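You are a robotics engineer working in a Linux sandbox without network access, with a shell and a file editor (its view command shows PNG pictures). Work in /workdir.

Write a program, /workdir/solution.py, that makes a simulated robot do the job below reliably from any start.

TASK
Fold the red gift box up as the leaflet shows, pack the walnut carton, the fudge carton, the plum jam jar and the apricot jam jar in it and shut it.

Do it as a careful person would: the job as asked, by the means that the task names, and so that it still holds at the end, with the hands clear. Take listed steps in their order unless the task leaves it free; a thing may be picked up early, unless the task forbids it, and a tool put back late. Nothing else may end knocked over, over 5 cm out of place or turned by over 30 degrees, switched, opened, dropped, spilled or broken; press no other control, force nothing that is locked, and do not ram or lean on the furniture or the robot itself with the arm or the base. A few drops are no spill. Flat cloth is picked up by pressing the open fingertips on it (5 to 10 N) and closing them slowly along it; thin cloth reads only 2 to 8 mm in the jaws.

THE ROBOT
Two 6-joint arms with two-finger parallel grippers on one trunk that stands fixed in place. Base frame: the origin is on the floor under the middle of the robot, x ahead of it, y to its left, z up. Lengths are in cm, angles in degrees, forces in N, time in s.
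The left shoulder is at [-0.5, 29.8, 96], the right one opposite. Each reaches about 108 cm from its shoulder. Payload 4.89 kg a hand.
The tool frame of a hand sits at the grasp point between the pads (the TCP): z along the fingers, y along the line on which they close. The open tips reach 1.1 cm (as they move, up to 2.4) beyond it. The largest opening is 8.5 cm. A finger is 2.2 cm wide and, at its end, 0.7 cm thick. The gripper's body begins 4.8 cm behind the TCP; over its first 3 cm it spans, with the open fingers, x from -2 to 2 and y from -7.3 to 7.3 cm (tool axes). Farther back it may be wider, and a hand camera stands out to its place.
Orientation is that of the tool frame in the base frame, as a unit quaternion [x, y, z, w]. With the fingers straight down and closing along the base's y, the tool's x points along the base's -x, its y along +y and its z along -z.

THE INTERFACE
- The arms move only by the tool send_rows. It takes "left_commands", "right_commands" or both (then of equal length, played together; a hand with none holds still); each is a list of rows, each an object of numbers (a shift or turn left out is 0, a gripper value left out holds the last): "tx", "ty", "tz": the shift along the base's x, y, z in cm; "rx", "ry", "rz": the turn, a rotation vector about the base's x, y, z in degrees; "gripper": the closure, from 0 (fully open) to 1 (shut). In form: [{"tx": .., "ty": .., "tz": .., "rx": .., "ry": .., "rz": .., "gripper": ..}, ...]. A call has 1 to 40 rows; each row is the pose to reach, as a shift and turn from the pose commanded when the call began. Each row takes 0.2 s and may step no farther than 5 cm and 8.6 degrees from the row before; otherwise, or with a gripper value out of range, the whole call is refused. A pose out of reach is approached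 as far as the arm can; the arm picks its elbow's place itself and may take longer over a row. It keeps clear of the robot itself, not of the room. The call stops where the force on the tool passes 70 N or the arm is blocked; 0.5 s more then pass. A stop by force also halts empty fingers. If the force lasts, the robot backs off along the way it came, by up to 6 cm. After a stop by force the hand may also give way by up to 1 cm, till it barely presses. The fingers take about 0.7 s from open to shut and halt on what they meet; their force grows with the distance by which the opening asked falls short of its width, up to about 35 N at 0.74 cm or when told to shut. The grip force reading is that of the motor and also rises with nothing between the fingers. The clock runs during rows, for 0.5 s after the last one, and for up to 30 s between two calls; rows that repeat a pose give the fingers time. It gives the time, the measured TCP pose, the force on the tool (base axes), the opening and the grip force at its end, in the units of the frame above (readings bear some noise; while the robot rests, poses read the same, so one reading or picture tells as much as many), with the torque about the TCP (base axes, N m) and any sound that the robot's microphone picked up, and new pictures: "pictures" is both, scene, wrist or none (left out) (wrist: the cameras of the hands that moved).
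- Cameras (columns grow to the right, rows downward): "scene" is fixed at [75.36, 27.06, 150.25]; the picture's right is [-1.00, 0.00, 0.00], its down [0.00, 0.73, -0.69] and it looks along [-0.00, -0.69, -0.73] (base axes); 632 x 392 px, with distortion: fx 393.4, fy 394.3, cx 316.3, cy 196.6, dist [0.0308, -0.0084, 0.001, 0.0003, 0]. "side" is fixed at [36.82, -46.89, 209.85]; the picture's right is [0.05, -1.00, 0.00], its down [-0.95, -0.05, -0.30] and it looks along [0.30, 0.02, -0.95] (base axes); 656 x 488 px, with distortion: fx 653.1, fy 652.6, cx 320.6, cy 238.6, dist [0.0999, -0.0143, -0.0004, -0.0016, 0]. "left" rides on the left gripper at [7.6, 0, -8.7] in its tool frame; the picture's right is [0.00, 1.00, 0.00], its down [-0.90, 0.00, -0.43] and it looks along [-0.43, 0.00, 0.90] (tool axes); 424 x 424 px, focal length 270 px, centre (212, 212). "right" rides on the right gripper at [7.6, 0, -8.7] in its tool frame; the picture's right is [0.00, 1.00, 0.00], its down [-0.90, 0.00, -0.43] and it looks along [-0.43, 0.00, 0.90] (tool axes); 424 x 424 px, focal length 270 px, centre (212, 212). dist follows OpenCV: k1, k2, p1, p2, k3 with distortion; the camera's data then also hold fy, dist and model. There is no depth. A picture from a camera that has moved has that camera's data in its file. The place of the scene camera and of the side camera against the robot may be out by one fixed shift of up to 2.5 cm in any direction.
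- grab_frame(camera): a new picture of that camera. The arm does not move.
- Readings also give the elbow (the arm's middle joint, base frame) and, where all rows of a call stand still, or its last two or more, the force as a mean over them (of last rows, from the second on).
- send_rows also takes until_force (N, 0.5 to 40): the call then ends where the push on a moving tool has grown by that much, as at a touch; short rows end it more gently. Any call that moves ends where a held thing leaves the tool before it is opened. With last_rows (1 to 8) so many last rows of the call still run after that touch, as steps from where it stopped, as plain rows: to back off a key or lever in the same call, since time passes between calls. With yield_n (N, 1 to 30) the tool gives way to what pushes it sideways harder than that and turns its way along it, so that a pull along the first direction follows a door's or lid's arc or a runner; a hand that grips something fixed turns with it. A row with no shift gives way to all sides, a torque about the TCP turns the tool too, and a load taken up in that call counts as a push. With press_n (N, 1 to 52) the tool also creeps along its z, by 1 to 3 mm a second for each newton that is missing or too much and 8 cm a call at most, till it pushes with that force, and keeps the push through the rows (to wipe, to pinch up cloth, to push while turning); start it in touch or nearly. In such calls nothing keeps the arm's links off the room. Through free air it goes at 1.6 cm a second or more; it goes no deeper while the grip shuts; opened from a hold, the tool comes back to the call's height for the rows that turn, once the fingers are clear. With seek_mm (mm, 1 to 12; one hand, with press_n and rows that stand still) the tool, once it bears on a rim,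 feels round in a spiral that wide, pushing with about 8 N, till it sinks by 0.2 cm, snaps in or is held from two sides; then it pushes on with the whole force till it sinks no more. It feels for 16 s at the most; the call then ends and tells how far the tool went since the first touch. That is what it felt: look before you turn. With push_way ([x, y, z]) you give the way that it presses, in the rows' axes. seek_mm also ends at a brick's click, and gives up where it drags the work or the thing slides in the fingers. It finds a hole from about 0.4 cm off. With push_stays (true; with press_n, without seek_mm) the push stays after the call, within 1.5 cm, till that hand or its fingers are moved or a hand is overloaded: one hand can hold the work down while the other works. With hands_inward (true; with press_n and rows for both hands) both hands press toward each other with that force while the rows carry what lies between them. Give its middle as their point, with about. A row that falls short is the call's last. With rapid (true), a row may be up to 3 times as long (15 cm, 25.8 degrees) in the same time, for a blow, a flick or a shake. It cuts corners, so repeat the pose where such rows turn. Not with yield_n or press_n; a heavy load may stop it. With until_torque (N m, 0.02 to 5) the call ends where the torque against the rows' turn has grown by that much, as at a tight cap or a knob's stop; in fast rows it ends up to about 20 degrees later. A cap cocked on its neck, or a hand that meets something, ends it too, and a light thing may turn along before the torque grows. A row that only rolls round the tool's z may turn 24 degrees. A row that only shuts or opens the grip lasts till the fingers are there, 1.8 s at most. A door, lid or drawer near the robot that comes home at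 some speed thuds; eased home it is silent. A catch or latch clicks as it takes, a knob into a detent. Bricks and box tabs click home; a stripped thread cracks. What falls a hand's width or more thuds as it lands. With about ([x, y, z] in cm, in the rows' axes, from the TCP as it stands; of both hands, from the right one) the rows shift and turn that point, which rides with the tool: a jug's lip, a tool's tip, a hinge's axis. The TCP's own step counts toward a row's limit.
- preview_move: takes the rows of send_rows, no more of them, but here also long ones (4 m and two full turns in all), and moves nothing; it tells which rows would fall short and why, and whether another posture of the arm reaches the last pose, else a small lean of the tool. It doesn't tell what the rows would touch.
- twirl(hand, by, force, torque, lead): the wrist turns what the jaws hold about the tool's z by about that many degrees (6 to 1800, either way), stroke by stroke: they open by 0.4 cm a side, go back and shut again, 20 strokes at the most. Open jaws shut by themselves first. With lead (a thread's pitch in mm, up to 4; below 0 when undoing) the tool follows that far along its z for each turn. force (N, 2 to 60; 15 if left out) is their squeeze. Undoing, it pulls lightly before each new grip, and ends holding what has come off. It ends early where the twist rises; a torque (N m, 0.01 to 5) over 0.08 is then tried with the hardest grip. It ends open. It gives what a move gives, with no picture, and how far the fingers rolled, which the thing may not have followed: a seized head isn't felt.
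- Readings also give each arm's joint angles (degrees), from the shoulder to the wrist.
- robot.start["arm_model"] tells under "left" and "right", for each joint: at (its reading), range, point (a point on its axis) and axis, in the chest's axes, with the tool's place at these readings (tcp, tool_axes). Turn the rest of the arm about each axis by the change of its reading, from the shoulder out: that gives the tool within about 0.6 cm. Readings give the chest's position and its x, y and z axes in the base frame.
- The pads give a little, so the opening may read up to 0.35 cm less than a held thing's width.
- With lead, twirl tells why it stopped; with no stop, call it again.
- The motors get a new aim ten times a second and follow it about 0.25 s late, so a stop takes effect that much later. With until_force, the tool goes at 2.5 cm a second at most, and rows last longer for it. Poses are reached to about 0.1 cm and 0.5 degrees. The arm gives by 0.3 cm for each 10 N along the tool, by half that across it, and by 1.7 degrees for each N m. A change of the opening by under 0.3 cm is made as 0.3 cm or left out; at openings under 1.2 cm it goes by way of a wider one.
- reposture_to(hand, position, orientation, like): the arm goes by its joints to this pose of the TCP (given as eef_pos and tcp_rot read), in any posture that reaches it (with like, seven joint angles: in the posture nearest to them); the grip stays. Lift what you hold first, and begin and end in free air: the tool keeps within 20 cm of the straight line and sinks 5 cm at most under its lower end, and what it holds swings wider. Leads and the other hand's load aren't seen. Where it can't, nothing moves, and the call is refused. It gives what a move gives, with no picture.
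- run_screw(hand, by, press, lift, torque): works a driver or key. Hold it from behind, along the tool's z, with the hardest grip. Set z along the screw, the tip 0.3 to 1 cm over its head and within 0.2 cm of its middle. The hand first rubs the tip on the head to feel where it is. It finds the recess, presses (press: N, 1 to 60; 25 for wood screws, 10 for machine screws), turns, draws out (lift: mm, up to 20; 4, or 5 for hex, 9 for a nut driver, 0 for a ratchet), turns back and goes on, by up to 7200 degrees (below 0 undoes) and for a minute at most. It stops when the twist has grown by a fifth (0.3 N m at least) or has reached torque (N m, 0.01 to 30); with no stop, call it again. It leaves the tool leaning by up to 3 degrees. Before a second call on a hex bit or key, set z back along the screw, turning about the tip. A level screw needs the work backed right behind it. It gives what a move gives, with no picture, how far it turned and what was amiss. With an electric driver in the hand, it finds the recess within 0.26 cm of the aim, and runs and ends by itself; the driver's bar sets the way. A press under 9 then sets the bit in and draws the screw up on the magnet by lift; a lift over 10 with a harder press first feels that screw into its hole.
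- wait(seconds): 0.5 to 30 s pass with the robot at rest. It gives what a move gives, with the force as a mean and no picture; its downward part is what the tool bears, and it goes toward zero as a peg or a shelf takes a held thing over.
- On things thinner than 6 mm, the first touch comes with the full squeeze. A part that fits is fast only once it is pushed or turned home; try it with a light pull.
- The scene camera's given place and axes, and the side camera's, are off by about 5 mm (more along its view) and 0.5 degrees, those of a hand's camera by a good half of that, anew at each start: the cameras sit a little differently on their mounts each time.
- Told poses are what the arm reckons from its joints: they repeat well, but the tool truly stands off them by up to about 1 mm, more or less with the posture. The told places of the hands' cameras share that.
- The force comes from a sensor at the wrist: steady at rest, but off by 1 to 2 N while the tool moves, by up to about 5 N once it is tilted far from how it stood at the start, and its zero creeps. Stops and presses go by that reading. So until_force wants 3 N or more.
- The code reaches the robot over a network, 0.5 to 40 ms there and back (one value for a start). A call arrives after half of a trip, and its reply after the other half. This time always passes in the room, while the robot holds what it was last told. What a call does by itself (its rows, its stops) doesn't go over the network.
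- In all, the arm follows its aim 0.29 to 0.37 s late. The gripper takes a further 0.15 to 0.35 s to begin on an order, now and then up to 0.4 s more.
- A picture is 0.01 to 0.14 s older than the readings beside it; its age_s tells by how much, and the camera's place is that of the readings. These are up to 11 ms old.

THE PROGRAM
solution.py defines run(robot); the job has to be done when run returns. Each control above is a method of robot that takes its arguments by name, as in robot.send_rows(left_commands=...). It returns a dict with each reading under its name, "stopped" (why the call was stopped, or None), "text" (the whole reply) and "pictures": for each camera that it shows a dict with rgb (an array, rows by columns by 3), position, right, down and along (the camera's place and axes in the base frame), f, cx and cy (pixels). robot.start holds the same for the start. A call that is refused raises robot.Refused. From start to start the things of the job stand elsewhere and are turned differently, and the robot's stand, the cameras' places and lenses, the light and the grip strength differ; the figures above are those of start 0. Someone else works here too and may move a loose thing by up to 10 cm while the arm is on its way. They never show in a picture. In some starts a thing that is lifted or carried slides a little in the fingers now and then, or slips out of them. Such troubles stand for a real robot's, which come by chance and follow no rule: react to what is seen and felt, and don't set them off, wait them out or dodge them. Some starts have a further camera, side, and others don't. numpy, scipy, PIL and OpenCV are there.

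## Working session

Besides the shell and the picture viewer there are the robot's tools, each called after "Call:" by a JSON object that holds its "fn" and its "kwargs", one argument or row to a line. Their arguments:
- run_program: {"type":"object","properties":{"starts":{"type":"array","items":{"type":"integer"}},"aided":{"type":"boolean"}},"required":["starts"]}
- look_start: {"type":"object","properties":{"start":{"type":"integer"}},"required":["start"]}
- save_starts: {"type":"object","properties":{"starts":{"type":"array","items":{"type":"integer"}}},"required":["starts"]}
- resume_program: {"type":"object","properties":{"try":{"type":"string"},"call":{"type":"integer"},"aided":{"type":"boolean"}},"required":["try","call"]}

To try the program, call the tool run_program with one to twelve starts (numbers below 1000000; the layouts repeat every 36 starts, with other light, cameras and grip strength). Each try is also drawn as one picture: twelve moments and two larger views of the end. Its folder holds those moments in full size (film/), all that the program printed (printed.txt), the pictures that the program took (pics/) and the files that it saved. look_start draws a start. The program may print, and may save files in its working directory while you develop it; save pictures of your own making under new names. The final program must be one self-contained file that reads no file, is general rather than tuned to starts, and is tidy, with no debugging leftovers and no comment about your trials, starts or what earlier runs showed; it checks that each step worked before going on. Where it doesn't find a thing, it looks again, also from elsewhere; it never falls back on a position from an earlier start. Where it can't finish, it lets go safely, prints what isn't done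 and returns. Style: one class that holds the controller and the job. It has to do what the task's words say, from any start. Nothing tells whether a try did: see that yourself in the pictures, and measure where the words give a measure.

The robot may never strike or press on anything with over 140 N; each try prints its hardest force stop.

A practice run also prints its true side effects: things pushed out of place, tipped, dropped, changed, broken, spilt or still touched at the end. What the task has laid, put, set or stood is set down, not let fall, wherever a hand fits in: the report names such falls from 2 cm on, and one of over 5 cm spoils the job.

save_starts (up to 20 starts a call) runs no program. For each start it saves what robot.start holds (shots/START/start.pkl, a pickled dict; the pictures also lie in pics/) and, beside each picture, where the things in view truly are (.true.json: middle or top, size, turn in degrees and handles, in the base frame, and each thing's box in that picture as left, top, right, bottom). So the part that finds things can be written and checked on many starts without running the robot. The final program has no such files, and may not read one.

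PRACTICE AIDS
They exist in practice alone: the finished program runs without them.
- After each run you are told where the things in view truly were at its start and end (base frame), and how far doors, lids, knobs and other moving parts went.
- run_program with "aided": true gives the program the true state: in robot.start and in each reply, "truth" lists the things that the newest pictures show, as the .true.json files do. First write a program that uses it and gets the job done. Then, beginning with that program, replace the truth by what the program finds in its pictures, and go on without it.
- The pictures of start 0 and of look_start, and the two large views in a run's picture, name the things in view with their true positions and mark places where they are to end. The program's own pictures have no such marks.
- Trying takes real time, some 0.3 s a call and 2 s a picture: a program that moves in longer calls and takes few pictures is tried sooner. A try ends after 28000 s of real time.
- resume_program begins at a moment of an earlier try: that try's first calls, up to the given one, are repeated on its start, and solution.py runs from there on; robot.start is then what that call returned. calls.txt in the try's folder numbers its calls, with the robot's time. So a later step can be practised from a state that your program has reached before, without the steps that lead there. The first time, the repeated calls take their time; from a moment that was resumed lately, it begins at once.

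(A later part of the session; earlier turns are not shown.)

```bash
cd /workdir; cat src/d_job.py
```

```text
    # ------------------------------------------------------------ trying and checking

    def ensure(self, what, action, done, tries=4):
        """Does an action till its check holds; after trouble it lets go and looks at the box anew."""
        trouble = 'the check failed'
        for _ in range(tries):
            if done():
                return
            try:
                action()
            except RuntimeError as error:
                trouble = error
                self.let_go()
                self.inspect({name: self.box[name] for name in FLAPS if name not in self.locked})
                self.stand_by(LEFT)
        if not done():
            raise RuntimeError(f'could not {what}: {trouble}')

    def let_go(self):
        """Sets down what is carried, opens both hands a little and takes them up and apart."""
        loaded, self.carrying = self.carrying and self.gap(RIGHT) > 3.5, False
        for hand in sorted(HANDS, key=lambda h: (h in self.pressing, -self.pose(h)[0][2])):
            try:
                if loaded and hand == RIGHT:
                    self.move(hand, (vec(*self.pose(hand)[0][:2], TABLE + 2.6),), until_force=4, step=0.4)
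                self.grip(hand, min(self.gap(hand) + 1.5, OPEN))
                self.lift_off(hand, 28)
                self.stand_by(hand)
            except RuntimeError:
                continue

    # ------------------------------------------------------------ moving the goods

    def grasp_pose(self, name, place, lean, floor=0.0):
        """The tool at goods that lie at (x, y, yaw), leaning about the line on which the jaws close."""
        axes = turn(Z, place[2]) @ turn(Y, -lean) @ DOWN
        tips = vec(*place[:2], TABLE + floor + (0.9 if 'carton' in name else 2.8))
        return tips - tip_length(4.3) * axes[:, 2], axes

    def least_lean(self, name):
        """How far the right hand has to lean to reach one of the goods."""
        place = self.goods[name]
        if 'jar' in name:
            place[2] = math.degrees(math.atan2(place[1] + 42, place[0])) if place[1] > -42 else 0
        for lean in (20, 27, 34, 41):
            position, axes = self.grasp_pose(name, place + (1, 0, 0), lean)
            if self.can_reach(RIGHT, (position + 12 * Z, axes), (position, axes)):
                return lean
        raise RuntimeError(f'the {name} is out of reach')

    def holds(self, name):
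        return abs(self.gap(RIGHT) - GOODS[name][2][1]) < 0.45

    def pick(self, name, height):
        """Looks at one of the goods from close by, takes it and returns the tool's lean."""
        for _ in range(6):
            if self.is_near_box(name):
                raise RuntimeError(f'the {name} lies too near the walls of the box')
            lean, before = self.least_lean(name), self.goods[name].copy()
            position, axes = self.grasp_pose(name, before, lean)
            self.travel(RIGHT, position + 8 * Z - 3 * axes[:, 2], axes, OPEN, height)
            if not self.spot(name, [self.snap(RIGHT)]):
                self.search(name)
                continue
            if np.linalg.norm(self.goods[name][:2] - before[:2]) > 1.5:
                continue
            if 'jar' in name:
                self.goods[name][2] = before[2]
            position, axes = self.grasp_pose(name, self.goods[name], lean)
            self.reach({RIGHT: (position + 3.5 * Z, axes, 7.2)})
            if not self.move(RIGHT, (position,), until_force=6):
                self.grip(RIGHT, SHUT)
                if self.holds(name):
                    self.carrying = True
                    return lean
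            self.grip(RIGHT, 7.2)
        raise RuntimeError(f'the {name} could not be gripped')

    def headroom(self, name, start, end):
        """How high a load has to be carried to clear the other goods between two places."""
        way = [start[:2] + (end[:2] - start[:2]) * k for k in np.linspace(0, 1, 30)]
        return 1.2 + max([GOODS[other][2][2] for other, place in self.goods.items()
                          if other != name and np.linalg.norm(way - place[:2], axis=1).min() < 8] + [CARD])

    def carry(self, name, *way):
        self.move(RIGHT, *way, STILL, step=2.5, twist=6.0)
        if not self.holds(name):
            raise RuntimeError(f'the {name} slipped out of the fingers')

    def set_down(self, name, position, gap):
        """Lowers the load till it stands, and lets go of it."""
        self.carrying = False
        self.move(RIGHT, (position - 0.6 * Z,), until_force=4, step=0.4)
        if not self.holds(name):
            raise RuntimeError(f'the {name} slipped out of the fingers')
        self.grip(RIGHT, gap)
        self.lift_off(RIGHT, 10)

    def put_aside(self, name):
        others = [place[:2] for other, place in self.goods.items() if other != name]
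        free = [spot for spot in SHELF if all(np.linalg.norm(spot - place) > 8.4 for place in others)]
        if not free:
            raise RuntimeError(f'there is no free spot for the {name}')
        lean = self.pick(name, 14)
        start = self.goods[name]
        spot = min(free, key=lambda s: self.headroom(name, start, s))
        lift = self.headroom(name, start, spot) * Z
        position, axes = self.grasp_pose(name, vec(*spot, 0), lean)
        self.carry(name, (self.aims[RIGHT][0] + lift,), (position + lift, axes), (position + 1.2 * Z,))
        self.set_down(name, position, 7.2)
        self.goods[name] = vec(*spot, 0)

    def in_the_way(self, name):
        x, y, _ = self.goods[name]
        return y > -66 and (x < 81 or y > -47.5)

    def clear_work_place(self):
        for name in reversed(GOODS):
            self.ensure(f'put the {name} aside', lambda: self.put_aside(name), lambda: not self.in_the_way(name))

    # ------------------------------------------------------------ creasing the blank

    def off_place(self, place=WORK_PLACE):
        return math.hypot(self.box['x'] - place['x'], self.box['y'] - place['y'])

    def in_place(self, place):
        return self.off_place(place) < 1.5 and abs(self.box['yaw'] - place['yaw']) < 5

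    def slide_blank(self):
        """Draws the blank toward the work place under the open fingertips, which slip a little on it."""
        shift = vec(WORK_PLACE['x'] + 3.5 - self.box['x'], WORK_PLACE['y'] - self.box['y'], 0)
        stroke = shift * min(1.4, 10 / np.linalg.norm(shift))
        start = self.at(1, 0, CARD + tip_length(OPEN) + 0.4) - stroke * 0.15
        self.travel(RIGHT, start, self.box_axes() @ DOWN, OPEN)
        self.press_down(RIGHT, 8, rows=5)
        self.move(RIGHT, (self.aims[RIGHT][0] + stroke,), step=0.8, press_n=8, push_way=[0, 0, -1])
        self.lift_off(RIGHT)
        self.box.update(x=self.box['x'] + 0.65 * stroke[0], y=self.box['y'] + 0.65 * stroke[1])
        self.inspect(eyes={RIGHT: (-6, -6, 40)})

    def hold(self, hand, u, v, tilt=25, gap=4.3, force=42):
        """Presses the blank on the table, the hand leaning to its own side, and keeps the push."""
        side = SIDE[hand]
        axes = turn(Z, side * max(side * self.box['yaw'], 0)) @ turn(X, -tilt * side) @ turn(Z, -90 * side) @ DOWN
        tips = self.at(u, v * side, CARD + 0.4 + FINGER * math.sin(math.radians(tilt)))
        self.travel(hand, tips - tip_length(gap) * axes[:, 2], axes, gap, 19)
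        self.hold_down(hand, force)

    def pry(self, hand, flap, u, v, radius, dwell=0):
        """Lifts a flat flap by the friction of a finger's side on its edge, then pushes it on from below.

        With a time to dwell it bends the flap past upright and holds it there; else it only starts the crease."""
        outward = self.box_axes() @ vec(*PANELS[flap][2], 0)
        edge = self.at(u, v, TIP)
        self.travel(hand, edge + (FINGER + 0.5) * outward, tool_axes(-Z, np.cross(outward, Z)), SHUT)
        flat = bool(self.box[flap] < 8)
        if flat and not self.bear_on(hand, -outward, 14, 1.6):
            raise RuntimeError(f'the edge of the {flap} was not felt')
        start = self.aims[hand][0] if flat else edge + (FINGER - 0.2) * outward

        def arc(angle, bite):
            along, up = (radius - bite) * heading(angle)
            return start + (along - radius) * outward + up * Z

        lift = [(4, 0.05), (10, 0.1), (17, 0.17), (24, 0.22), (30, 0.27), (30, 0.27), (30, -0.8), (12, -0.8), (1, -0.8)]
        push = [(1, -0.8), (1, 0.1), (1, 0.1), (8, 0.2), (16, 0.25), (24, 0.3), (32, 0.3)]
        push += [(40, 0.4), (48, 0.55), (56, 0.7), (68, 1.1), (84, 1.35), (102, 1.2)] if dwell else [(45, 0.3)]
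        way = [arc(*point) for point in lift * flat + push]
        self.move(hand, *[(point,) for point in way])
        if dwell:
            self.dwell(dwell)
        self.move(hand, (way[-1] + (4.5 if dwell else 1.5) * outward,))
        self.lift_off(hand)

    def lift_front_wall(self):
        self.hold(LEFT, 3, 3.5, tilt=30, gap=SHUT)
        self.pry(RIGHT, 'front wall', -12.7, 3.5, 6.55, dwell=1)
        self.lift_off(LEFT)
        self.inspect({'front wall': 55})

    def front_pinch(self, angle, v):
        tips, panel = self.on_panel('front wall', -10.0, v, {'front wall': angle})
        axes = tool_axes(panel[:, 0], -panel[:, 2])
        return tips - TIP * axes[:, 2], axes

    def take_front_wall(self, v):
        """Pinches the front wall with the right hand and stands it up."""
        now = max(self.box['front wall'], 45)
        position, axes = self.front_pinch(now, v)
        self.travel(RIGHT, position - 4 * axes[:, 2], axes, 4.3, 18)
        self.move(RIGHT, (position,), STILL)
        self.grip(RIGHT, SHUT)
        if not 0.12 < self.gap(RIGHT) < 0.7:
            raise RuntimeError('the front wall is not between the fingers')
        self.move(RIGHT, *[self.front_pinch(a, v) for a in np.linspace(now, 88, 5)[1:]])

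    def square_up(self):
        """Takes the blank to the work place by its front wall and sets that crease."""
        self.stand_by(LEFT)
        self.take_front_wall(-3)
        self.box.update(WORK_PLACE)
        self.move(RIGHT, self.front_pinch(90, -3), step=1.5, twist=3.0)
        self.move(RIGHT, *[self.front_pinch(a, -3) for a in (97, 105)])
        self.dwell(7)
        self.move(RIGHT, *[self.front_pinch(a, -3) for a in (90, 80, 70, 60)])
        self.grip(RIGHT, 3.4)
        self.back_off(RIGHT, 4)
        self.inspect({'front wall': 60})

    def lift_inner_wall(self, hand):
        self.hold(OTHER[hand], 0.5, 3.5)
        self.pry(hand, f'{hand} inner wall', 0, 23.45 * SIDE[hand], 6.33)
        self.lift_off(OTHER[hand])
        self.inspect({f'{hand} inner wall': 15})

    def fold_back_ear(self, hand):
        self.hold(OTHER[hand], 8.6, 3, tilt=30)
        self.pry(hand, f'{hand} back ear', 8.6, 15.15 * SIDE[hand], 5.65, dwell=6)
        self.lift_off(OTHER[hand])
        self.inspect({f'{hand} back ear': 62})

    def fold_front_ear(self, hand):
        """Sweeps a fingertip from outside round the ear, which stands off the table with the front wall."""
        self.hold(OTHER[hand], 1, 3.5)
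        way = [self.at(u, v * SIDE[hand], 3.6 + TIP)
               for u, v in ((-12.5, 13.5), (-7, 13.5), (-4.5, 12.5), (-3.5, 11), (-3.5, 10.1), (-3.5, 14))]
        self.travel(hand, way[0], self.box_axes() @ turn(Z, -45 * SIDE[hand]) @ DOWN, SHUT)
        self.move(hand, *[(point,) for point in way[1:-1]], step=1.5)
        self.dwell(6)
        self.move(hand, (way[-1],))
        self.lift_off(hand)
        self.lift_off(OTHER[hand])
        self.inspect({f'{hand} front ear': 59})

    def draw_back_wall(self, hand, angles, gap, radius, lean=0.0, inset=0.0, run_up=0.0):
        """Draws the back wall up with a fingertip that sweeps along the upper edge of its ear."""
        way = []
        for angle in np.linspace(*angles, int((angles[1] - angles[0]) / 8)):
            forward, up = heading(np.interp(angle, [60, 110], [0, lean]))
            fingers, closing = vec(up, 0, -forward), vec(forward, 0, up)
            u, w = vec(6.15, HALF) + radius * heading(angle)
            v = (10.75 - np.interp(angle, [65, 105], [0, inset])) * SIDE[hand]
            place = vec(u, v, w) - tip_length(gap) * fingers + (-gap / 2 if gap else 0.47) * closing
            way.append((self.at(*place), self.box_axes() @ tool_axes(fingers, closing * SIDE[hand])))
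        self.travel(hand, way[0][0] + run_up * self.box_axes() @ X, way[0][1], gap, 16)
        self.move(hand, *way, step=0.6)

    def crease_back_wall(self):
        self.hold(LEFT, -1.5, 2, gap=0.8, force=40)
        self.draw_back_wall(RIGHT, (10 + min(self.box['back wall'], 35), 112), SHUT, 6.35, lean=20, run_up=1.0)
        self.dwell(8)
        self.move(RIGHT, (self.aims[RIGHT][0] + vec(-1, -1, 4),))
        self.move(RIGHT, (self.aims[RIGHT][0] + vec(-2, -6, 6),))
        self.lift_off(LEFT, 19)
        self.inspect({'back wall': 38})

    def side_pose(self, hand, slope, tips, gap, u=0.0):
        """The tool pointing inward and down across a side wall; tips is (outward, up)."""
        axes = self.box_axes() @ turn(X, -SIDE[hand] * (90 - slope)) @ DOWN
        return self.at(u, tips[0] * SIDE[hand], tips[1]) - tip_length(gap) * axes[:, 2], axes, gap

    def side_wall_point(self, outer, rim, inner, depth):
        """(outward, up) of a point on the inner wall, given the three creases of a side."""
        return vec(9.8, HALF) + 6.63 * heading(outer) + 0.69 * heading(outer + rim) + depth * heading(outer + rim + inner)

    def crease_outer_wall(self, hand):
        """Gets a finger under the lifted inner wall, takes it loosely and leads the whole side upright."""
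        def scoop(v, w):
            return self.side_pose(hand, 45, vec(v, w) + 2.15 * heading(135), 4.3)

        def lead(angle, gap=1.3):
            tips = self.side_wall_point(angle, 7, 17, 3) + 0.6 * heading(angle + 100)
            return self.side_pose(hand, np.interp(angle, [23, 100], [45, 100]), tips, gap)

        self.hold(OTHER[hand], -1.2, 2.5, tilt=25 if hand == RIGHT else 12, gap=0.8, force=40)
        now = self.box[f'{hand} outer wall']
        if now < 8:
            now = 23
            tips = self.side_wall_point(now, 5, 17, 3)
            self.travel(hand, *scoop(24, 0.55))
            self.move(hand, scoop(22, 0.55), scoop(21.2, 1.5), self.side_pose(hand, 45, tips, 4.3), step=1.5)
        else:
            position, axes, gap = lead(now, 4.3)
            self.travel(hand, position - 5 * axes[:, 2], axes, gap, 22)
            self.move(hand, (position,), step=1.5)
        self.move(hand, (None, None, 1.3), STILL, STILL)
        self.move(hand, *[lead(a) for a in np.linspace(now + 7, 103, 8)])
        self.dwell(9)
        self.move(hand, lead(85), lead(72), lead(60), (None, None, 3.0))
        self.back_off(hand, 5)
        self.rise(hand, 20)
        self.lift_off(OTHER[hand], 20)
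        self.inspect({f'{hand} outer wall': 53})

    def right_blank(self):
        """Presses the bottom of a blank that has tipped onto its lid down again."""
        axes = self.box_axes() @ turn(Y, 15) @ DOWN
< truncated lines 299-349 >
...       return self.side_pose(hand, slope, inside - gap / 2 * heading(slope + 90), gap, u=0.8)

    def roll_side(self, hand):
        """Lifts a side wall from below and shuts it over its ears like a book, the rim's crease first."""
        self.inspect({f'{hand} outer wall': 40}, {hand: BLANK_EYES[hand]})
        if self.box[f'{hand} outer wall'] < 25:
            raise RuntimeError(f'the ears have pushed the {hand} wall down')
        way = [self.side_pose(hand, 35, tips, SHUT, u=0.8) for tips in ((23, 3.8), (19.5, 3.8), (16.5, 6.3))]
        way += [self.book_pose(hand, *creases) for creases in (
            (55, 3, 17, 1.8), (75, 3, 17, 1.6), (90, 5, 17, 1.5), (91, 25, 20, 1.5), (91, 50, 20, 1.7),
            (91, 72, 22, 2.0), (91, 88, 25, 2.5), (91, 88, 32, 4.0), (91, 88, 42, 5.0), (91, 88, 52, 5.3),
            (91, 68, 82, 5.5), (91, 74, 90, 5.3), (91, 78, 96, 5.0))]
        self.travel(hand, *way[0], 18)
        self.box.update({f'{hand} outer wall': 60, f'{hand} rim': 45, f'{hand} inner wall': 50})
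        self.move(hand, *way[1:], step=1.0, twist=5.0)

    def wall_pose(self, hand, u, w, lean):
        """The jaws astride a finished side wall."""
        axes = self.box_axes() @ turn(Y, -lean) @ DOWN
        return self.at(u, 9.47 * SIDE[hand], w) - TIP * axes[:, 2], axes

    def lock_side(self, hand):
        """Squeezes a side wall shut, eases the grip and presses its rim with the palm till both tabs click."""
        for _ in range(3):
            self.move(hand, self.wall_pose(hand, 2, 2.7, 35))
            self.grip(hand, SHUT)
            self.grip(hand, 0.85)
            for force in (15, 30, 45):
                self.press_down(hand, force)
                if self.heard.count('click') >= 2:
                    self.press_down(hand, 30, rows=35)
                    self.grip(hand, SHUT)
                    self.locked.update({name: 90.0 for name in TRAY if name.startswith(hand)})
                    self.box.update(self.locked)
                    return
            self.grip(hand, 1.6)
            self.move(hand, self.wall_pose(hand, 0, 3.0, 10))
        raise RuntimeError(f'the tabs of the {hand} wall did not click')

    def take_right_wall(self):
        position, axes = self.wall_pose(RIGHT, -1, 4.8, 20)
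        self.travel(RIGHT, position + 4 * Z, axes, 3.6, 22)
        if self.move(RIGHT, (position,), until_force=6):
            raise RuntimeError('the fingers met the rim')
        self.grip(RIGHT, SHUT)
        if not 0.5 < self.gap(RIGHT) < 1.4:
            raise RuntimeError('the right wall is not between the fingers')

    def slide_tray(self, place):
        """Takes the tray by its right wall to a place and keeps hold of it."""
        self.take_right_wall()
        self.box.update(place)
        self.move(RIGHT, self.wall_pose(RIGHT, -1, 4.8, 20), STILL, step=1.0, twist=3.0)

    def close_right_side(self):
        self.crease_blank()
        self.stand_walls_up()
        self.roll_side(RIGHT)
        self.lock_side(RIGHT)
        self.lift_off(LEFT, 20)

    def close_left_side(self):
        if self.gap(RIGHT) > 1.4:
            self.slide_tray(WORK_PLACE)
        self.roll_side(LEFT)
        self.lock_side(LEFT)
        for hand in HANDS:
            self.grip(hand, 2.1)
            self.lift_off(hand, 20)

    def make_tray(self):
        for hand, close_side in ((RIGHT, self.close_right_side), (LEFT, self.close_left_side)):
            self.heard = ''
            self.ensure(f'lock the {hand} wall', close_side, lambda: f'{hand} rim' in self.locked)
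        self.locked = dict.fromkeys(TRAY, 90.0)
        self.inspect(eyes=TRAY_EYES)

    def move_tray(self, place):
        self.slide_tray(place)
        self.grip(RIGHT, 2.6)
        self.lift_off(RIGHT, 20)
        self.inspect()

    def place_tray(self, place=TRAY_PLACE):
        self.ensure('bring the box to its place', lambda: self.move_tray(place), lambda: self.in_place(place))
        self.stand_by(LEFT)

    # ------------------------------------------------------------ packing

    def in_box(self, name):
        """(u, v) of one of the goods."""
        return (self.box_axes().T @ (vec(*self.goods[name][:2], TABLE) - self.at(0, 0, 0)))[:2]

    def is_inside(self, name):
        u, v = self.in_box(name)
        return bool(self.locked) and abs(u) < 6 and abs(v) < 9

    def is_near_box(self, name):
        """Whether the walls or the lid leave the open hand no room at one of the goods."""
        u, v = self.in_box(name)
        return bool(self.locked) and abs(u) < 16 and abs(v) < (18 if u < 0 else 22.5)

    def is_packed(self, name):
        u, v = self.in_box(name)
        return abs(u) < 4.2 and (abs(abs(v) - CARTON_V) < 0.7 if 'carton' in name else abs(v) < 6)

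    def lift_in(self, name, u, v):
        """Carries one of the goods low over the table, then over the right wall, and sets it down in the box."""
        if self.least_lean(name) > 20:
            self.put_aside(name)
        gate = self.at(-2, -24, 0)
        self.travel(RIGHT, gate + 16 * Z, self.box_axes() @ turn(Y, -20) @ DOWN, OPEN, 22)
        lean = self.pick(name, 14)
        lift = self.headroom(name, self.goods[name], gate) * Z
        outside, axes = self.grasp_pose(name, vec(*gate[:2], self.box['yaw']), lean)
        by_wall = outside + 5.5 * self.box_axes() @ Y
        place = vec(*self.at(u, v, 0)[:2], self.box['yaw'])
        inside, _ = self.grasp_pose(name, place, lean, CARD)
        self.carry(name, (self.aims[RIGHT][0] + lift,), (outside + lift, axes), (by_wall + lift,))
        self.carry(name, (by_wall + 9 * Z,), (inside + 9 * Z,))
        if self.move(RIGHT, (inside + 1.5 * Z,), until_force=8):
            self.carry(name, (inside + 9 * Z,), (outside + 9 * Z,))
            raise RuntimeError(f'the {name} met something on the way into the box')
        self.set_down(name, inside, GOODS[name][2][1] + 0.9)
        self.goods[name] = place

    def slide_carton(self, name):
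        """Slides a carton to its place by the nearer side wall, where the open hand has no room."""
        u, v = self.in_box(name)
        side, now, axes = np.sign(v), abs(v), self.box_axes() @ turn(Y, -20) @ DOWN

        def tips(outward, w):
            return self.at(u, outward * side, w) - TIP * axes[:, 2], axes, SHUT

        if now > CARTON_V:
            self.travel(RIGHT, *tips(now - 1.5, 3.4), 10)
            self.press_down(RIGHT, 5)
            inward = self.box_axes() @ Y * side * 2.5 * (CARTON_V - now)  # the box comes along for a part of it
            self.move(RIGHT, (self.aims[RIGHT][0] + inward,), STILL, step=0.3, press_n=5, push_way=[0, 0, -1])
            self.lift_off(RIGHT, 10)
            return
        self.travel(RIGHT, *tips(now - 3.5, 6), 10)
        if self.move(RIGHT, tips(now - 3.5, 1.3), until_force=6):
            raise RuntimeError(f'there is no room behind the {name}')
        self.move(RIGHT, tips(CARTON_V - 3.1, 1.3), tips(1, 1.3), tips(1, 8), step=1.5)

    def find_packed(self, name):
        """Looks for one of the goods in the box and, if it isn't there, on the table."""
        self.move(RIGHT, (self.at(-5, 0, 16),))
        for eye in ((-7, 0, 34), (-5, 6, 32), (-5, -6, 32)):
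            if self.spot(name, self.inspect(eyes={RIGHT: eye}), CARD):
                return
        self.search(name)

    def make_room(self, name):
        """Draws the box away from goods that lie against it and puts these aside."""
        self.place_tray({**TRAY_PLACE, 'y': TRAY_PLACE['y'] - math.copysign(12, self.in_box(name)[1])})
        self.put_aside(name)

    def put_in(self, name):
        self.stand_by(LEFT)
        if not self.is_inside(name):
            if self.is_near_box(name):
                self.make_room(name)
            self.place_tray()
            left_is_taken = any(self.is_inside(other) and self.in_box(other)[1] > 0 for other in GOODS)
            self.lift_in(name, PACKED_U[name], 0 if 'jar' in name else -2.3 if left_is_taken else 2.3)
        if 'carton' in name:
            self.slide_carton(name)
        self.find_packed(name)

    def pack(self):
        for name in GOODS:
            self.ensure(f'pack the {name}', lambda: self.put_in(name), lambda: self.is_packed(name), 6)

    # ------------------------------------------------------------ shutting

    def crease_tuck(self):
        """Bends the tuck flap forward with the end of the shut fingers on its upper edge."""
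        def on_edge(angle, sink=0.0):
            axes = self.box_axes() @ turn(Y, -0.24 * angle) @ DOWN
            return self.on_panel('tuck', 30.7, -3, {'tuck': angle})[0] - (TIP - sink) * axes[:, 2], axes

        now = self.box['tuck']
        position, axes = on_edge(now)
        self.travel(RIGHT, position + Z, axes, SHUT, 29)
        if not self.move(RIGHT, (position - 0.6 * Z,), until_force=3, step=0.4):
            raise RuntimeError('the edge of the tuck flap was not felt')
        self.move(RIGHT, *[on_edge(now + a, sink) for a, sink in ((8, 0.25), (16, 0.25), (24, 0.2), (32, 0.1))], step=0.6)
        self.move(RIGHT, *[on_edge(a) for a in np.linspace(min(now + 40, 104), 104, 9)])
        self.dwell(7)
        self.move(RIGHT, on_edge(90), on_edge(75), on_edge(60), on_edge(60, -4))
        self.inspect({'tuck': 61})

    def wing_pose(self, hand, wing, lid, back=0.0):
        """The tool at a wing's front corner, slanted so that it passes under the tuck flap."""
        tips, panel = self.on_panel(f'{hand} wing', 20.0, 12.2 * SIDE[hand], {f'{hand} wing': wing, 'lid': lid})
        axes = tool_axes(-panel @ vec(*heading(33 * SIDE[hand]), 0), -SIDE[hand] * panel[:, 2])
        return tips - (TIP + back) * axes[:, 2], axes

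    def start_wings(self):
        """Folds both wings in and lowers the lid by them till they are between the side walls."""
        lid = self.box['lid']
        wings = {hand: self.box[f'{hand} wing'] if lid < 10 else 76 for hand in HANDS}
        for hand in HANDS:
            self.travel(hand, *self.wing_pose(hand, wings[hand], lid, 5), 4.3, 28)
        self.play({hand: [self.wing_pose(hand, wings[hand], lid), STILL] for hand in HANDS})
        try:
            self.play({hand: [(None, None, SHUT)] for hand in HANDS})
            if not all(0.12 < self.gap(hand) < 0.7 for hand in HANDS):
                raise RuntimeError('a wing is not between the fingers')
            self.play({hand: [self.wing_pose(hand, a, lid) for a in np.linspace(wings[hand], 96, 13)] for hand in HANDS})
            if self.play({hand: [self.wing_pose(hand, 96, a) for a in np.linspace(lid, 50, 13)] for hand in HANDS},
                         until_force=15):
                raise RuntimeError('the wings caught on the side walls')
            self.dwell(7)
        finally:
            self.leave_wings()
        self.inspect({'lid': 26, 'left wing': 82, 'right wing': 82})

    def leave_wings(self):
        """Backs both hands off the wings and takes them out from under the tuck flap."""
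        self.play({hand: [(None, None, 2.6), STILL, (position - 4 * axes[:, 2],)]
                   for hand, (position, axes) in self.aims.items()})
        for hand in HANDS:
            position, axes = self.aims[hand]
            aside = self.box_axes() @ Y * SIDE[hand]
            steeper = turn(self.box_axes() @ Y, 12) @ axes
            self.move(hand, (position + 3 * aside,), (position + 9 * aside + Z, steeper),
                      (position + 12 * aside + 12 * Z,))

    def wings_are_in(self):
        lid = self.box['lid']
        return lid > 45 or lid > 17 and all(self.box[f'{hand} wing'] > 68 for hand in HANDS)

    def lid_pose(self, lid, tuck, lean=None, gap=None):
        """The jaws astride the lid's front crease, one tip on the lid and one on the tuck flap."""
        crease = vec(6.15, 6.55 + HALF) + 12 * heading(lid + 90)
        upper = crease - 2.5 * heading(lid + 90) + HALF * heading(lid)
        lower = crease + 3.8 * heading(lid + tuck + 90) + HALF * heading(lid + tuck)
        if lean is None:
            lean, gap = math.degrees(math.atan2(*(upper - lower)[::-1])), np.linalg.norm(upper - lower)
        forward, up = heading(lean)
        axes = self.box_axes() @ tool_axes(vec(up, 0, -forward), -vec(forward, 0, up))
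        u, w = upper - gap / 2 * heading(lean)
        return self.at(u, 0, w) - tip_length(gap) * axes[:, 2], axes, gap

    def hold_tray(self):
        """Both fingertips of the left hand press on the left rim, so that the box can neither slide nor turn."""
        axes = self.box_axes() @ turn(X, -20) @ turn(Z, -90) @ DOWN
        self.travel(LEFT, self.at(-1, 13, 12) - tip_length(7) * axes[:, 2], axes, 7, 22)
        self.reach({LEFT: (self.at(-1, 10.4, 7.1) - tip_length(7) * axes[:, 2], axes)}, step=2.0)
        self.hold_down(LEFT, 40)

    def shut_lid(self):
        """Curls the tuck flap in behind the front wall and presses the lid home."""
        self.ensure('fold the wings in', self.start_wings, self.wings_are_in)
        self.hold_tray()
        lid = min(self.box['lid'] - 5, 50)
        self.travel(RIGHT, *self.lid_pose(lid, 60, 0, 8.4), 27)
        lower = [self.lid_pose(a, 60, 0, 8.4) for a in np.linspace(lid, 55, 26)]
        meet = [self.lid_pose(54, 60, 0, gap) for gap in np.repeat(np.linspace(8.4, 5.7, 9), 2)]
        curl = [self.lid_pose(54, a) for a in (62, 70, 80, 90, 100, 107, 113, 113)]
        enter = [self.lid_pose(*angles) for angles in ((57, 113), (60, 113), (63, 112), (66, 110))]
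        press = [self.lid_pose(a, 90, 20, gap) for a, gap in ((66, 5), (67, 6), (68, 7), (75, 7), (82, 7), (90, 7))]
        for way in (lower, meet, curl, enter, press):
            if self.move(RIGHT, *way, twist=3.0, until_force=20):
                raise RuntimeError('the lid caught on the way')
        self.press_down(RIGHT, 12, rows=35)
        self.lift_off(RIGHT, 18)
        self.lift_off(LEFT, 18)
        self.inspect({'lid': 88, 'tuck': 92})

    def shut(self):
        self.place_tray()
        self.crease('tuck', 48, self.crease_tuck)
        self.ensure('shut the lid', self.shut_lid, lambda: self.box['lid'] > 83)

    # ------------------------------------------------------------ the job

    def run(self):
        steps = [
            ('finding the things', self.survey),
            ('clearing the work place', self.clear_work_place),
            ('folding the box up', self.make_tray),
            ('packing', self.pack),
            ('shutting the box', self.shut),
        ]
        for index, (_, step) in enumerate(steps):
            try:
                step()
            except (RuntimeError, ValueError, self.robot.Refused) as error:
                self.let_go()
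                print(f'Stopped: {error}. Not done: {", ".join(name for name, _ in steps[index:])}.')
                return
        for hand in HANDS:
            self.stand_by(hand)
        print('The gift box is folded, packed and shut.')


def run(robot):
    GiftBoxPacker(robot).run()
```

```bash
cd /workdir; sed -n 294,352p src/d_job.py; cat src/b_motion.py
```

```text
        self.inspect({f'{hand} outer wall': 53})

    def right_blank(self):
        """Presses the bottom of a blank that has tipped onto its lid down again."""
        axes = self.box_axes() @ turn(Y, 15) @ DOWN
        position = self.at(1.5, 0, CARD + 0.5) - TIP * axes[:, 2]
        self.travel(RIGHT, position + 8 * Z, axes, SHUT, 24)
        self.move(RIGHT, (position,), STILL, step=0.4, until_force=6)
        self.move(RIGHT, (position + 5 * Z,), step=1.0)
        self.inspect({'front wall': 58, 'back wall': 40})

    def crease(self, flap, least, action, *args):
        self.ensure(f'crease the {flap}', lambda: action(*args), lambda: self.box[flap] > least)

    def crease_blank(self):
        """Brings the blank to the work place and bends each crease, so that the walls go up together."""
        self.ensure('right the blank', self.right_blank, lambda: not self.box['tip'])
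        self.ensure('draw the blank closer', self.slide_blank, lambda: self.off_place() < 5.8, 6)
        self.crease('front wall', 35, self.lift_front_wall)
        self.ensure('square up the blank', self.square_up, lambda: self.in_place(WORK_PLACE) and self.box['front wall'] > 42)
        for hand in HANDS:
            self.ensure(f'lift the {hand} inner wall', lambda: self.lift_inner_wall(hand),
                        lambda: sum(self.box[f'{hand} {part}'] for part in ('outer wall', 'rim', 'inner wall')) > 10)
            self.crease(f'{hand} back ear', 52, self.fold_back_ear, hand)
            self.crease(f'{hand} front ear', 50, self.fold_front_ear, hand)
        self.crease('back wall', 28, self.crease_back_wall)
        for hand in (RIGHT, LEFT):
            self.crease(f'{hand} outer wall', 46, self.crease_outer_wall, hand)

    # ------------------------------------------------------------ making the tray

    def stand_walls_up(self):
        """Stands front and back wall up; the left hand ends pressing on their two left ears.

        It then spreads its fingers, for walls that lean inward would block the side wall's rim."""
        self.take_front_wall(-5.5)
        self.draw_back_wall(LEFT, (self.box['back wall'] + 7, 116), 7.0, 6.55, inset=1.25)
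        self.hold_down(LEFT, 28)
        self.grip(RIGHT, 2.5)
        self.rise(RIGHT, 20)
        self.hold_down(LEFT, 20)
        self.hold_down(LEFT, 20, gap=8.0)
        self.box.update({'front wall': 87, 'back wall': 87})
        self.box.update({f'{hand} {ear} ear': 84 for hand in HANDS for ear in ('front', 'back')})

    def book_pose(self, hand, outer, rim, inner, depth):
        """The jaws astride a side wall's rim, one tip on the outer wall and one on the inner."""
        inside = self.side_wall_point(outer, rim, inner, depth) + HALF * heading(outer + rim + inner - 90)
        outside = vec(9.8, HALF) + 5.2 * heading(outer) + HALF * heading(outer - 90)
        across = inside - outside
        slope, gap = math.degrees(math.atan2(across[1], across[0])) % 360 - 90, np.linalg.norm(across)
        if slope < 25:
            slope, gap = 25, 5.3
        elif slope > 90:
            slope, gap = 90, -across[0]
        return self.side_pose(hand, slope, inside - gap / 2 * heading(slope + 90), gap, u=0.8)

    def roll_side(self, hand):
        """Lifts a side wall from below and shuts it over its ears like a book, the rim's crease first."""
    """Arm control, sight and the job. A step that goes wrong raises RuntimeError."""

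    def __init__(self, robot):
        self.robot = robot
        self.reply = robot.start
        self.aims = {hand: self.pose(hand) for hand in HANDS}
        self.mounts = {hand: np.zeros(6) for hand in HANDS}
        self.box = None
        self.locked = {}
        self.goods = {}
        self.pressing = {}
        self.carrying = False
        self.heard = ''

    # ------------------------------------------------------------ arms

    def pose(self, hand):
        return vec(*self.reply[f'{hand}_eef_pos']), Rotation.from_quat(self.reply[f'{hand}_tcp_rot']).as_matrix()

    def force(self, hand):
        return vec(*self.reply[f'{hand}_contact_force'])

    def gap(self, hand):
        return self.reply[f'{hand}_finger_gap']

    def pushed_for(self, hand):
        """The pose that a loaded arm is aiming at."""
        position, axes = self.pose(hand)
        return position - axes @ (self.force(hand) @ axes / STIFFNESS), axes

    def interpolate(self, ways, step, twist):
        """Cuts waypoints (position, axes, opening; None keeps the last) into rows, in time for all hands."""
        poses = {hand: [(*self.aims[hand], None)] for hand in ways}
        for targets in zip(*ways.values()):
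            legs = []
            for hand, target in zip(ways, targets):
                position, axes, gap = (*target, None, None)[:3]
                start, start_axes, _ = poses[hand][-1]
                shift = np.zeros(3) if position is None else position - start
                spin = np.zeros(3) if axes is None else Rotation.from_matrix(axes @ start_axes.T).as_rotvec()
                legs.append((hand, start, start_axes, shift, spin, gap))
            count = max(math.ceil(max(np.linalg.norm(shift) / step, np.degrees(np.linalg.norm(spin)) / twist, 1) - 1e-6)
                        for _, _, _, shift, spin, _ in legs)
            for hand, start, start_axes, shift, spin, gap in legs:
                poses[hand] += [(start + shift * k / count, cv2.Rodrigues(spin * k / count)[0] @ start_axes, gap)
                                for k in range(1, count + 1)]
        return {hand: way[1:] for hand, way in poses.items()}

    def row(self, hand, position, axes, gap=None):
        start, start_axes = self.aims[hand]
        spin = Rotation.from_matrix(axes @ start_axes.T).as_rotvec(degrees=True)
        row = dict(zip(('tx', 'ty', 'tz', 'rx', 'ry', 'rz'), map(float, (*(position - start), *spin))))
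        return row if gap is None else {**row, 'gripper': closure(gap)}

    def play(self, ways, step=4.0, twist=8.0, **options):
        """Moves hands through their waypoints together. True if it ended early at a touch."""
        poses = self.interpolate(ways, step, twist)
        self.pressing = {hand: force for hand, force in self.pressing.items() if hand not in ways}
        part = {hand: way[:36] for hand, way in poses.items()}
        self.reply = self.robot.send_rows(
            **{f'{hand}_commands': [self.row(hand, *pose) for pose in way] for hand, way in part.items()}, **options)
        stopped, text = self.reply['stopped'], self.reply['text']
        self.heard += ' '.join(re.findall(r'heard: .*', text))
        short = 'out of reach' in text
        for hand, way in part.items():
            if stopped or short:
                self.aims[hand] = self.pose(hand)
            else:
                self.aims[hand] = self.pushed_for(hand) if 'press_n' in options else way[-1][:2]
        done = 36
        if short:
            raise RuntimeError('a pose was out of reach')
        if stopped and 'left the tool' in stopped:
            if self.carrying:
                raise RuntimeError('the load slipped out of the fingers')
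            done = int(re.search(r'row (\d+)', stopped).group(1))
            poses = {hand: way if done < len(way) else way + way[-1:] for hand, way in poses.items()}
            for hand, force in list(self.pressing.items()):
                self.hold_down(hand, force)
        elif stopped and 'changed by' in stopped:
            return True
        elif stopped:
            raise RuntimeError('the arm met something')
        rest = {hand: way[done:] for hand, way in poses.items()}
        return all(rest.values()) and self.play(rest, step, twist, **options)

    def move(self, hand, *way, **options):
        return self.play({hand: way}, **options)

    def grip(self, hand, gap):
        self.move(hand, (None, None, gap))

    def reach(self, targets, **options):
        """Moves through free air to {hand: (position, axes[, opening])} and makes sure of arriving."""
        self.play({hand: [target, STILL] for hand, target in targets.items()}, **options)
        for _ in range(4):
            poses = {hand: self.pose(hand) for hand in targets}
            late = {hand: target for hand, target in targets.items()
                    if np.linalg.norm(poses[hand][0] - target[0]) > 0.12
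                    or Rotation.from_matrix(poses[hand][1] @ target[1].T).magnitude() > math.radians(0.8)}
            if not late:
                return
            if any(np.linalg.norm(self.force(hand)) > 12 for hand in late):
                raise RuntimeError('the arm met something')
            self.play({hand: [STILL] * 3 for hand in late})
            self.aims.update({hand: self.pose(hand) for hand in late})
            self.play({hand: [target, STILL] for hand, target in late.items()})
        if any(np.linalg.norm(self.pose(hand)[0] - target[0]) > 0.4 for hand, target in targets.items()):
            raise RuntimeError('the arm did not arrive')

    def rise(self, hand, height):
        position = self.aims[hand][0]
        if position[2] < TABLE + height - 0.1:
            self.move(hand, (vec(*position[:2], TABLE + height),))

    def travel(self, hand, position, axes, gap=None, height=14):
        """Up to a height over the table, across, and straight down to a pose."""
        self.rise(hand, height)
        self.reach({hand: (vec(*position[:2], max(position[2], TABLE + height)), axes, gap)})
        self.reach({hand: (position, axes)}, step=3.0)

    def back_off(self, hand, distance):
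        position, axes = self.aims[hand]
        self.move(hand, (position - distance * axes[:, 2],))

    def press_down(self, hand, force, gap=None, rows=7, **options):
        self.move(hand, *[(None, None, gap)] * rows, press_n=force, push_way=[0, 0, -1], **options)

    def hold_down(self, hand, force, gap=None):
        """Presses down and keeps the push while the other hand works."""
        self.press_down(hand, force, gap, push_stays=True)
        self.pressing[hand] = force

    def bear_on(self, hand, way, force, travel):
        """Inches sideways till the hand pushes with about that force; False if it meets nothing."""
        unloaded, start = self.force(hand), self.aims[hand][0]
        while (self.aims[hand][0] - start) @ way < travel:
            missing = force - (unloaded - self.force(hand)) @ way
            if missing < 0.15 * force:
                return True
            self.move(hand, (self.aims[hand][0] + way * (missing / STIFFNESS[0] + 0.02),), STILL)
        return False

    def lift_off(self, hand, height=14):
        """Ends a press and takes the hand up."""
        self.move(hand, (self.pose(hand)[0] + 0.6 * Z,), STILL)
        self.aims[hand] = self.pose(hand)
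        self.rise(hand, height)

    def stand_by(self, hand):
        """Takes a hand out of the other one's way."""
        self.rise(hand, 24)
        self.reach({hand: (STAND_BY[hand], DOWN, OPEN)})

    def can_reach(self, hand, *poses):
        text = self.robot.preview_move(**{f'{hand}_commands': [self.row(hand, *pose) for pose in poses]})['text']
        return 'short by' not in text

    def dwell(self, seconds):
        self.reply = self.robot.wait(seconds=seconds)
```

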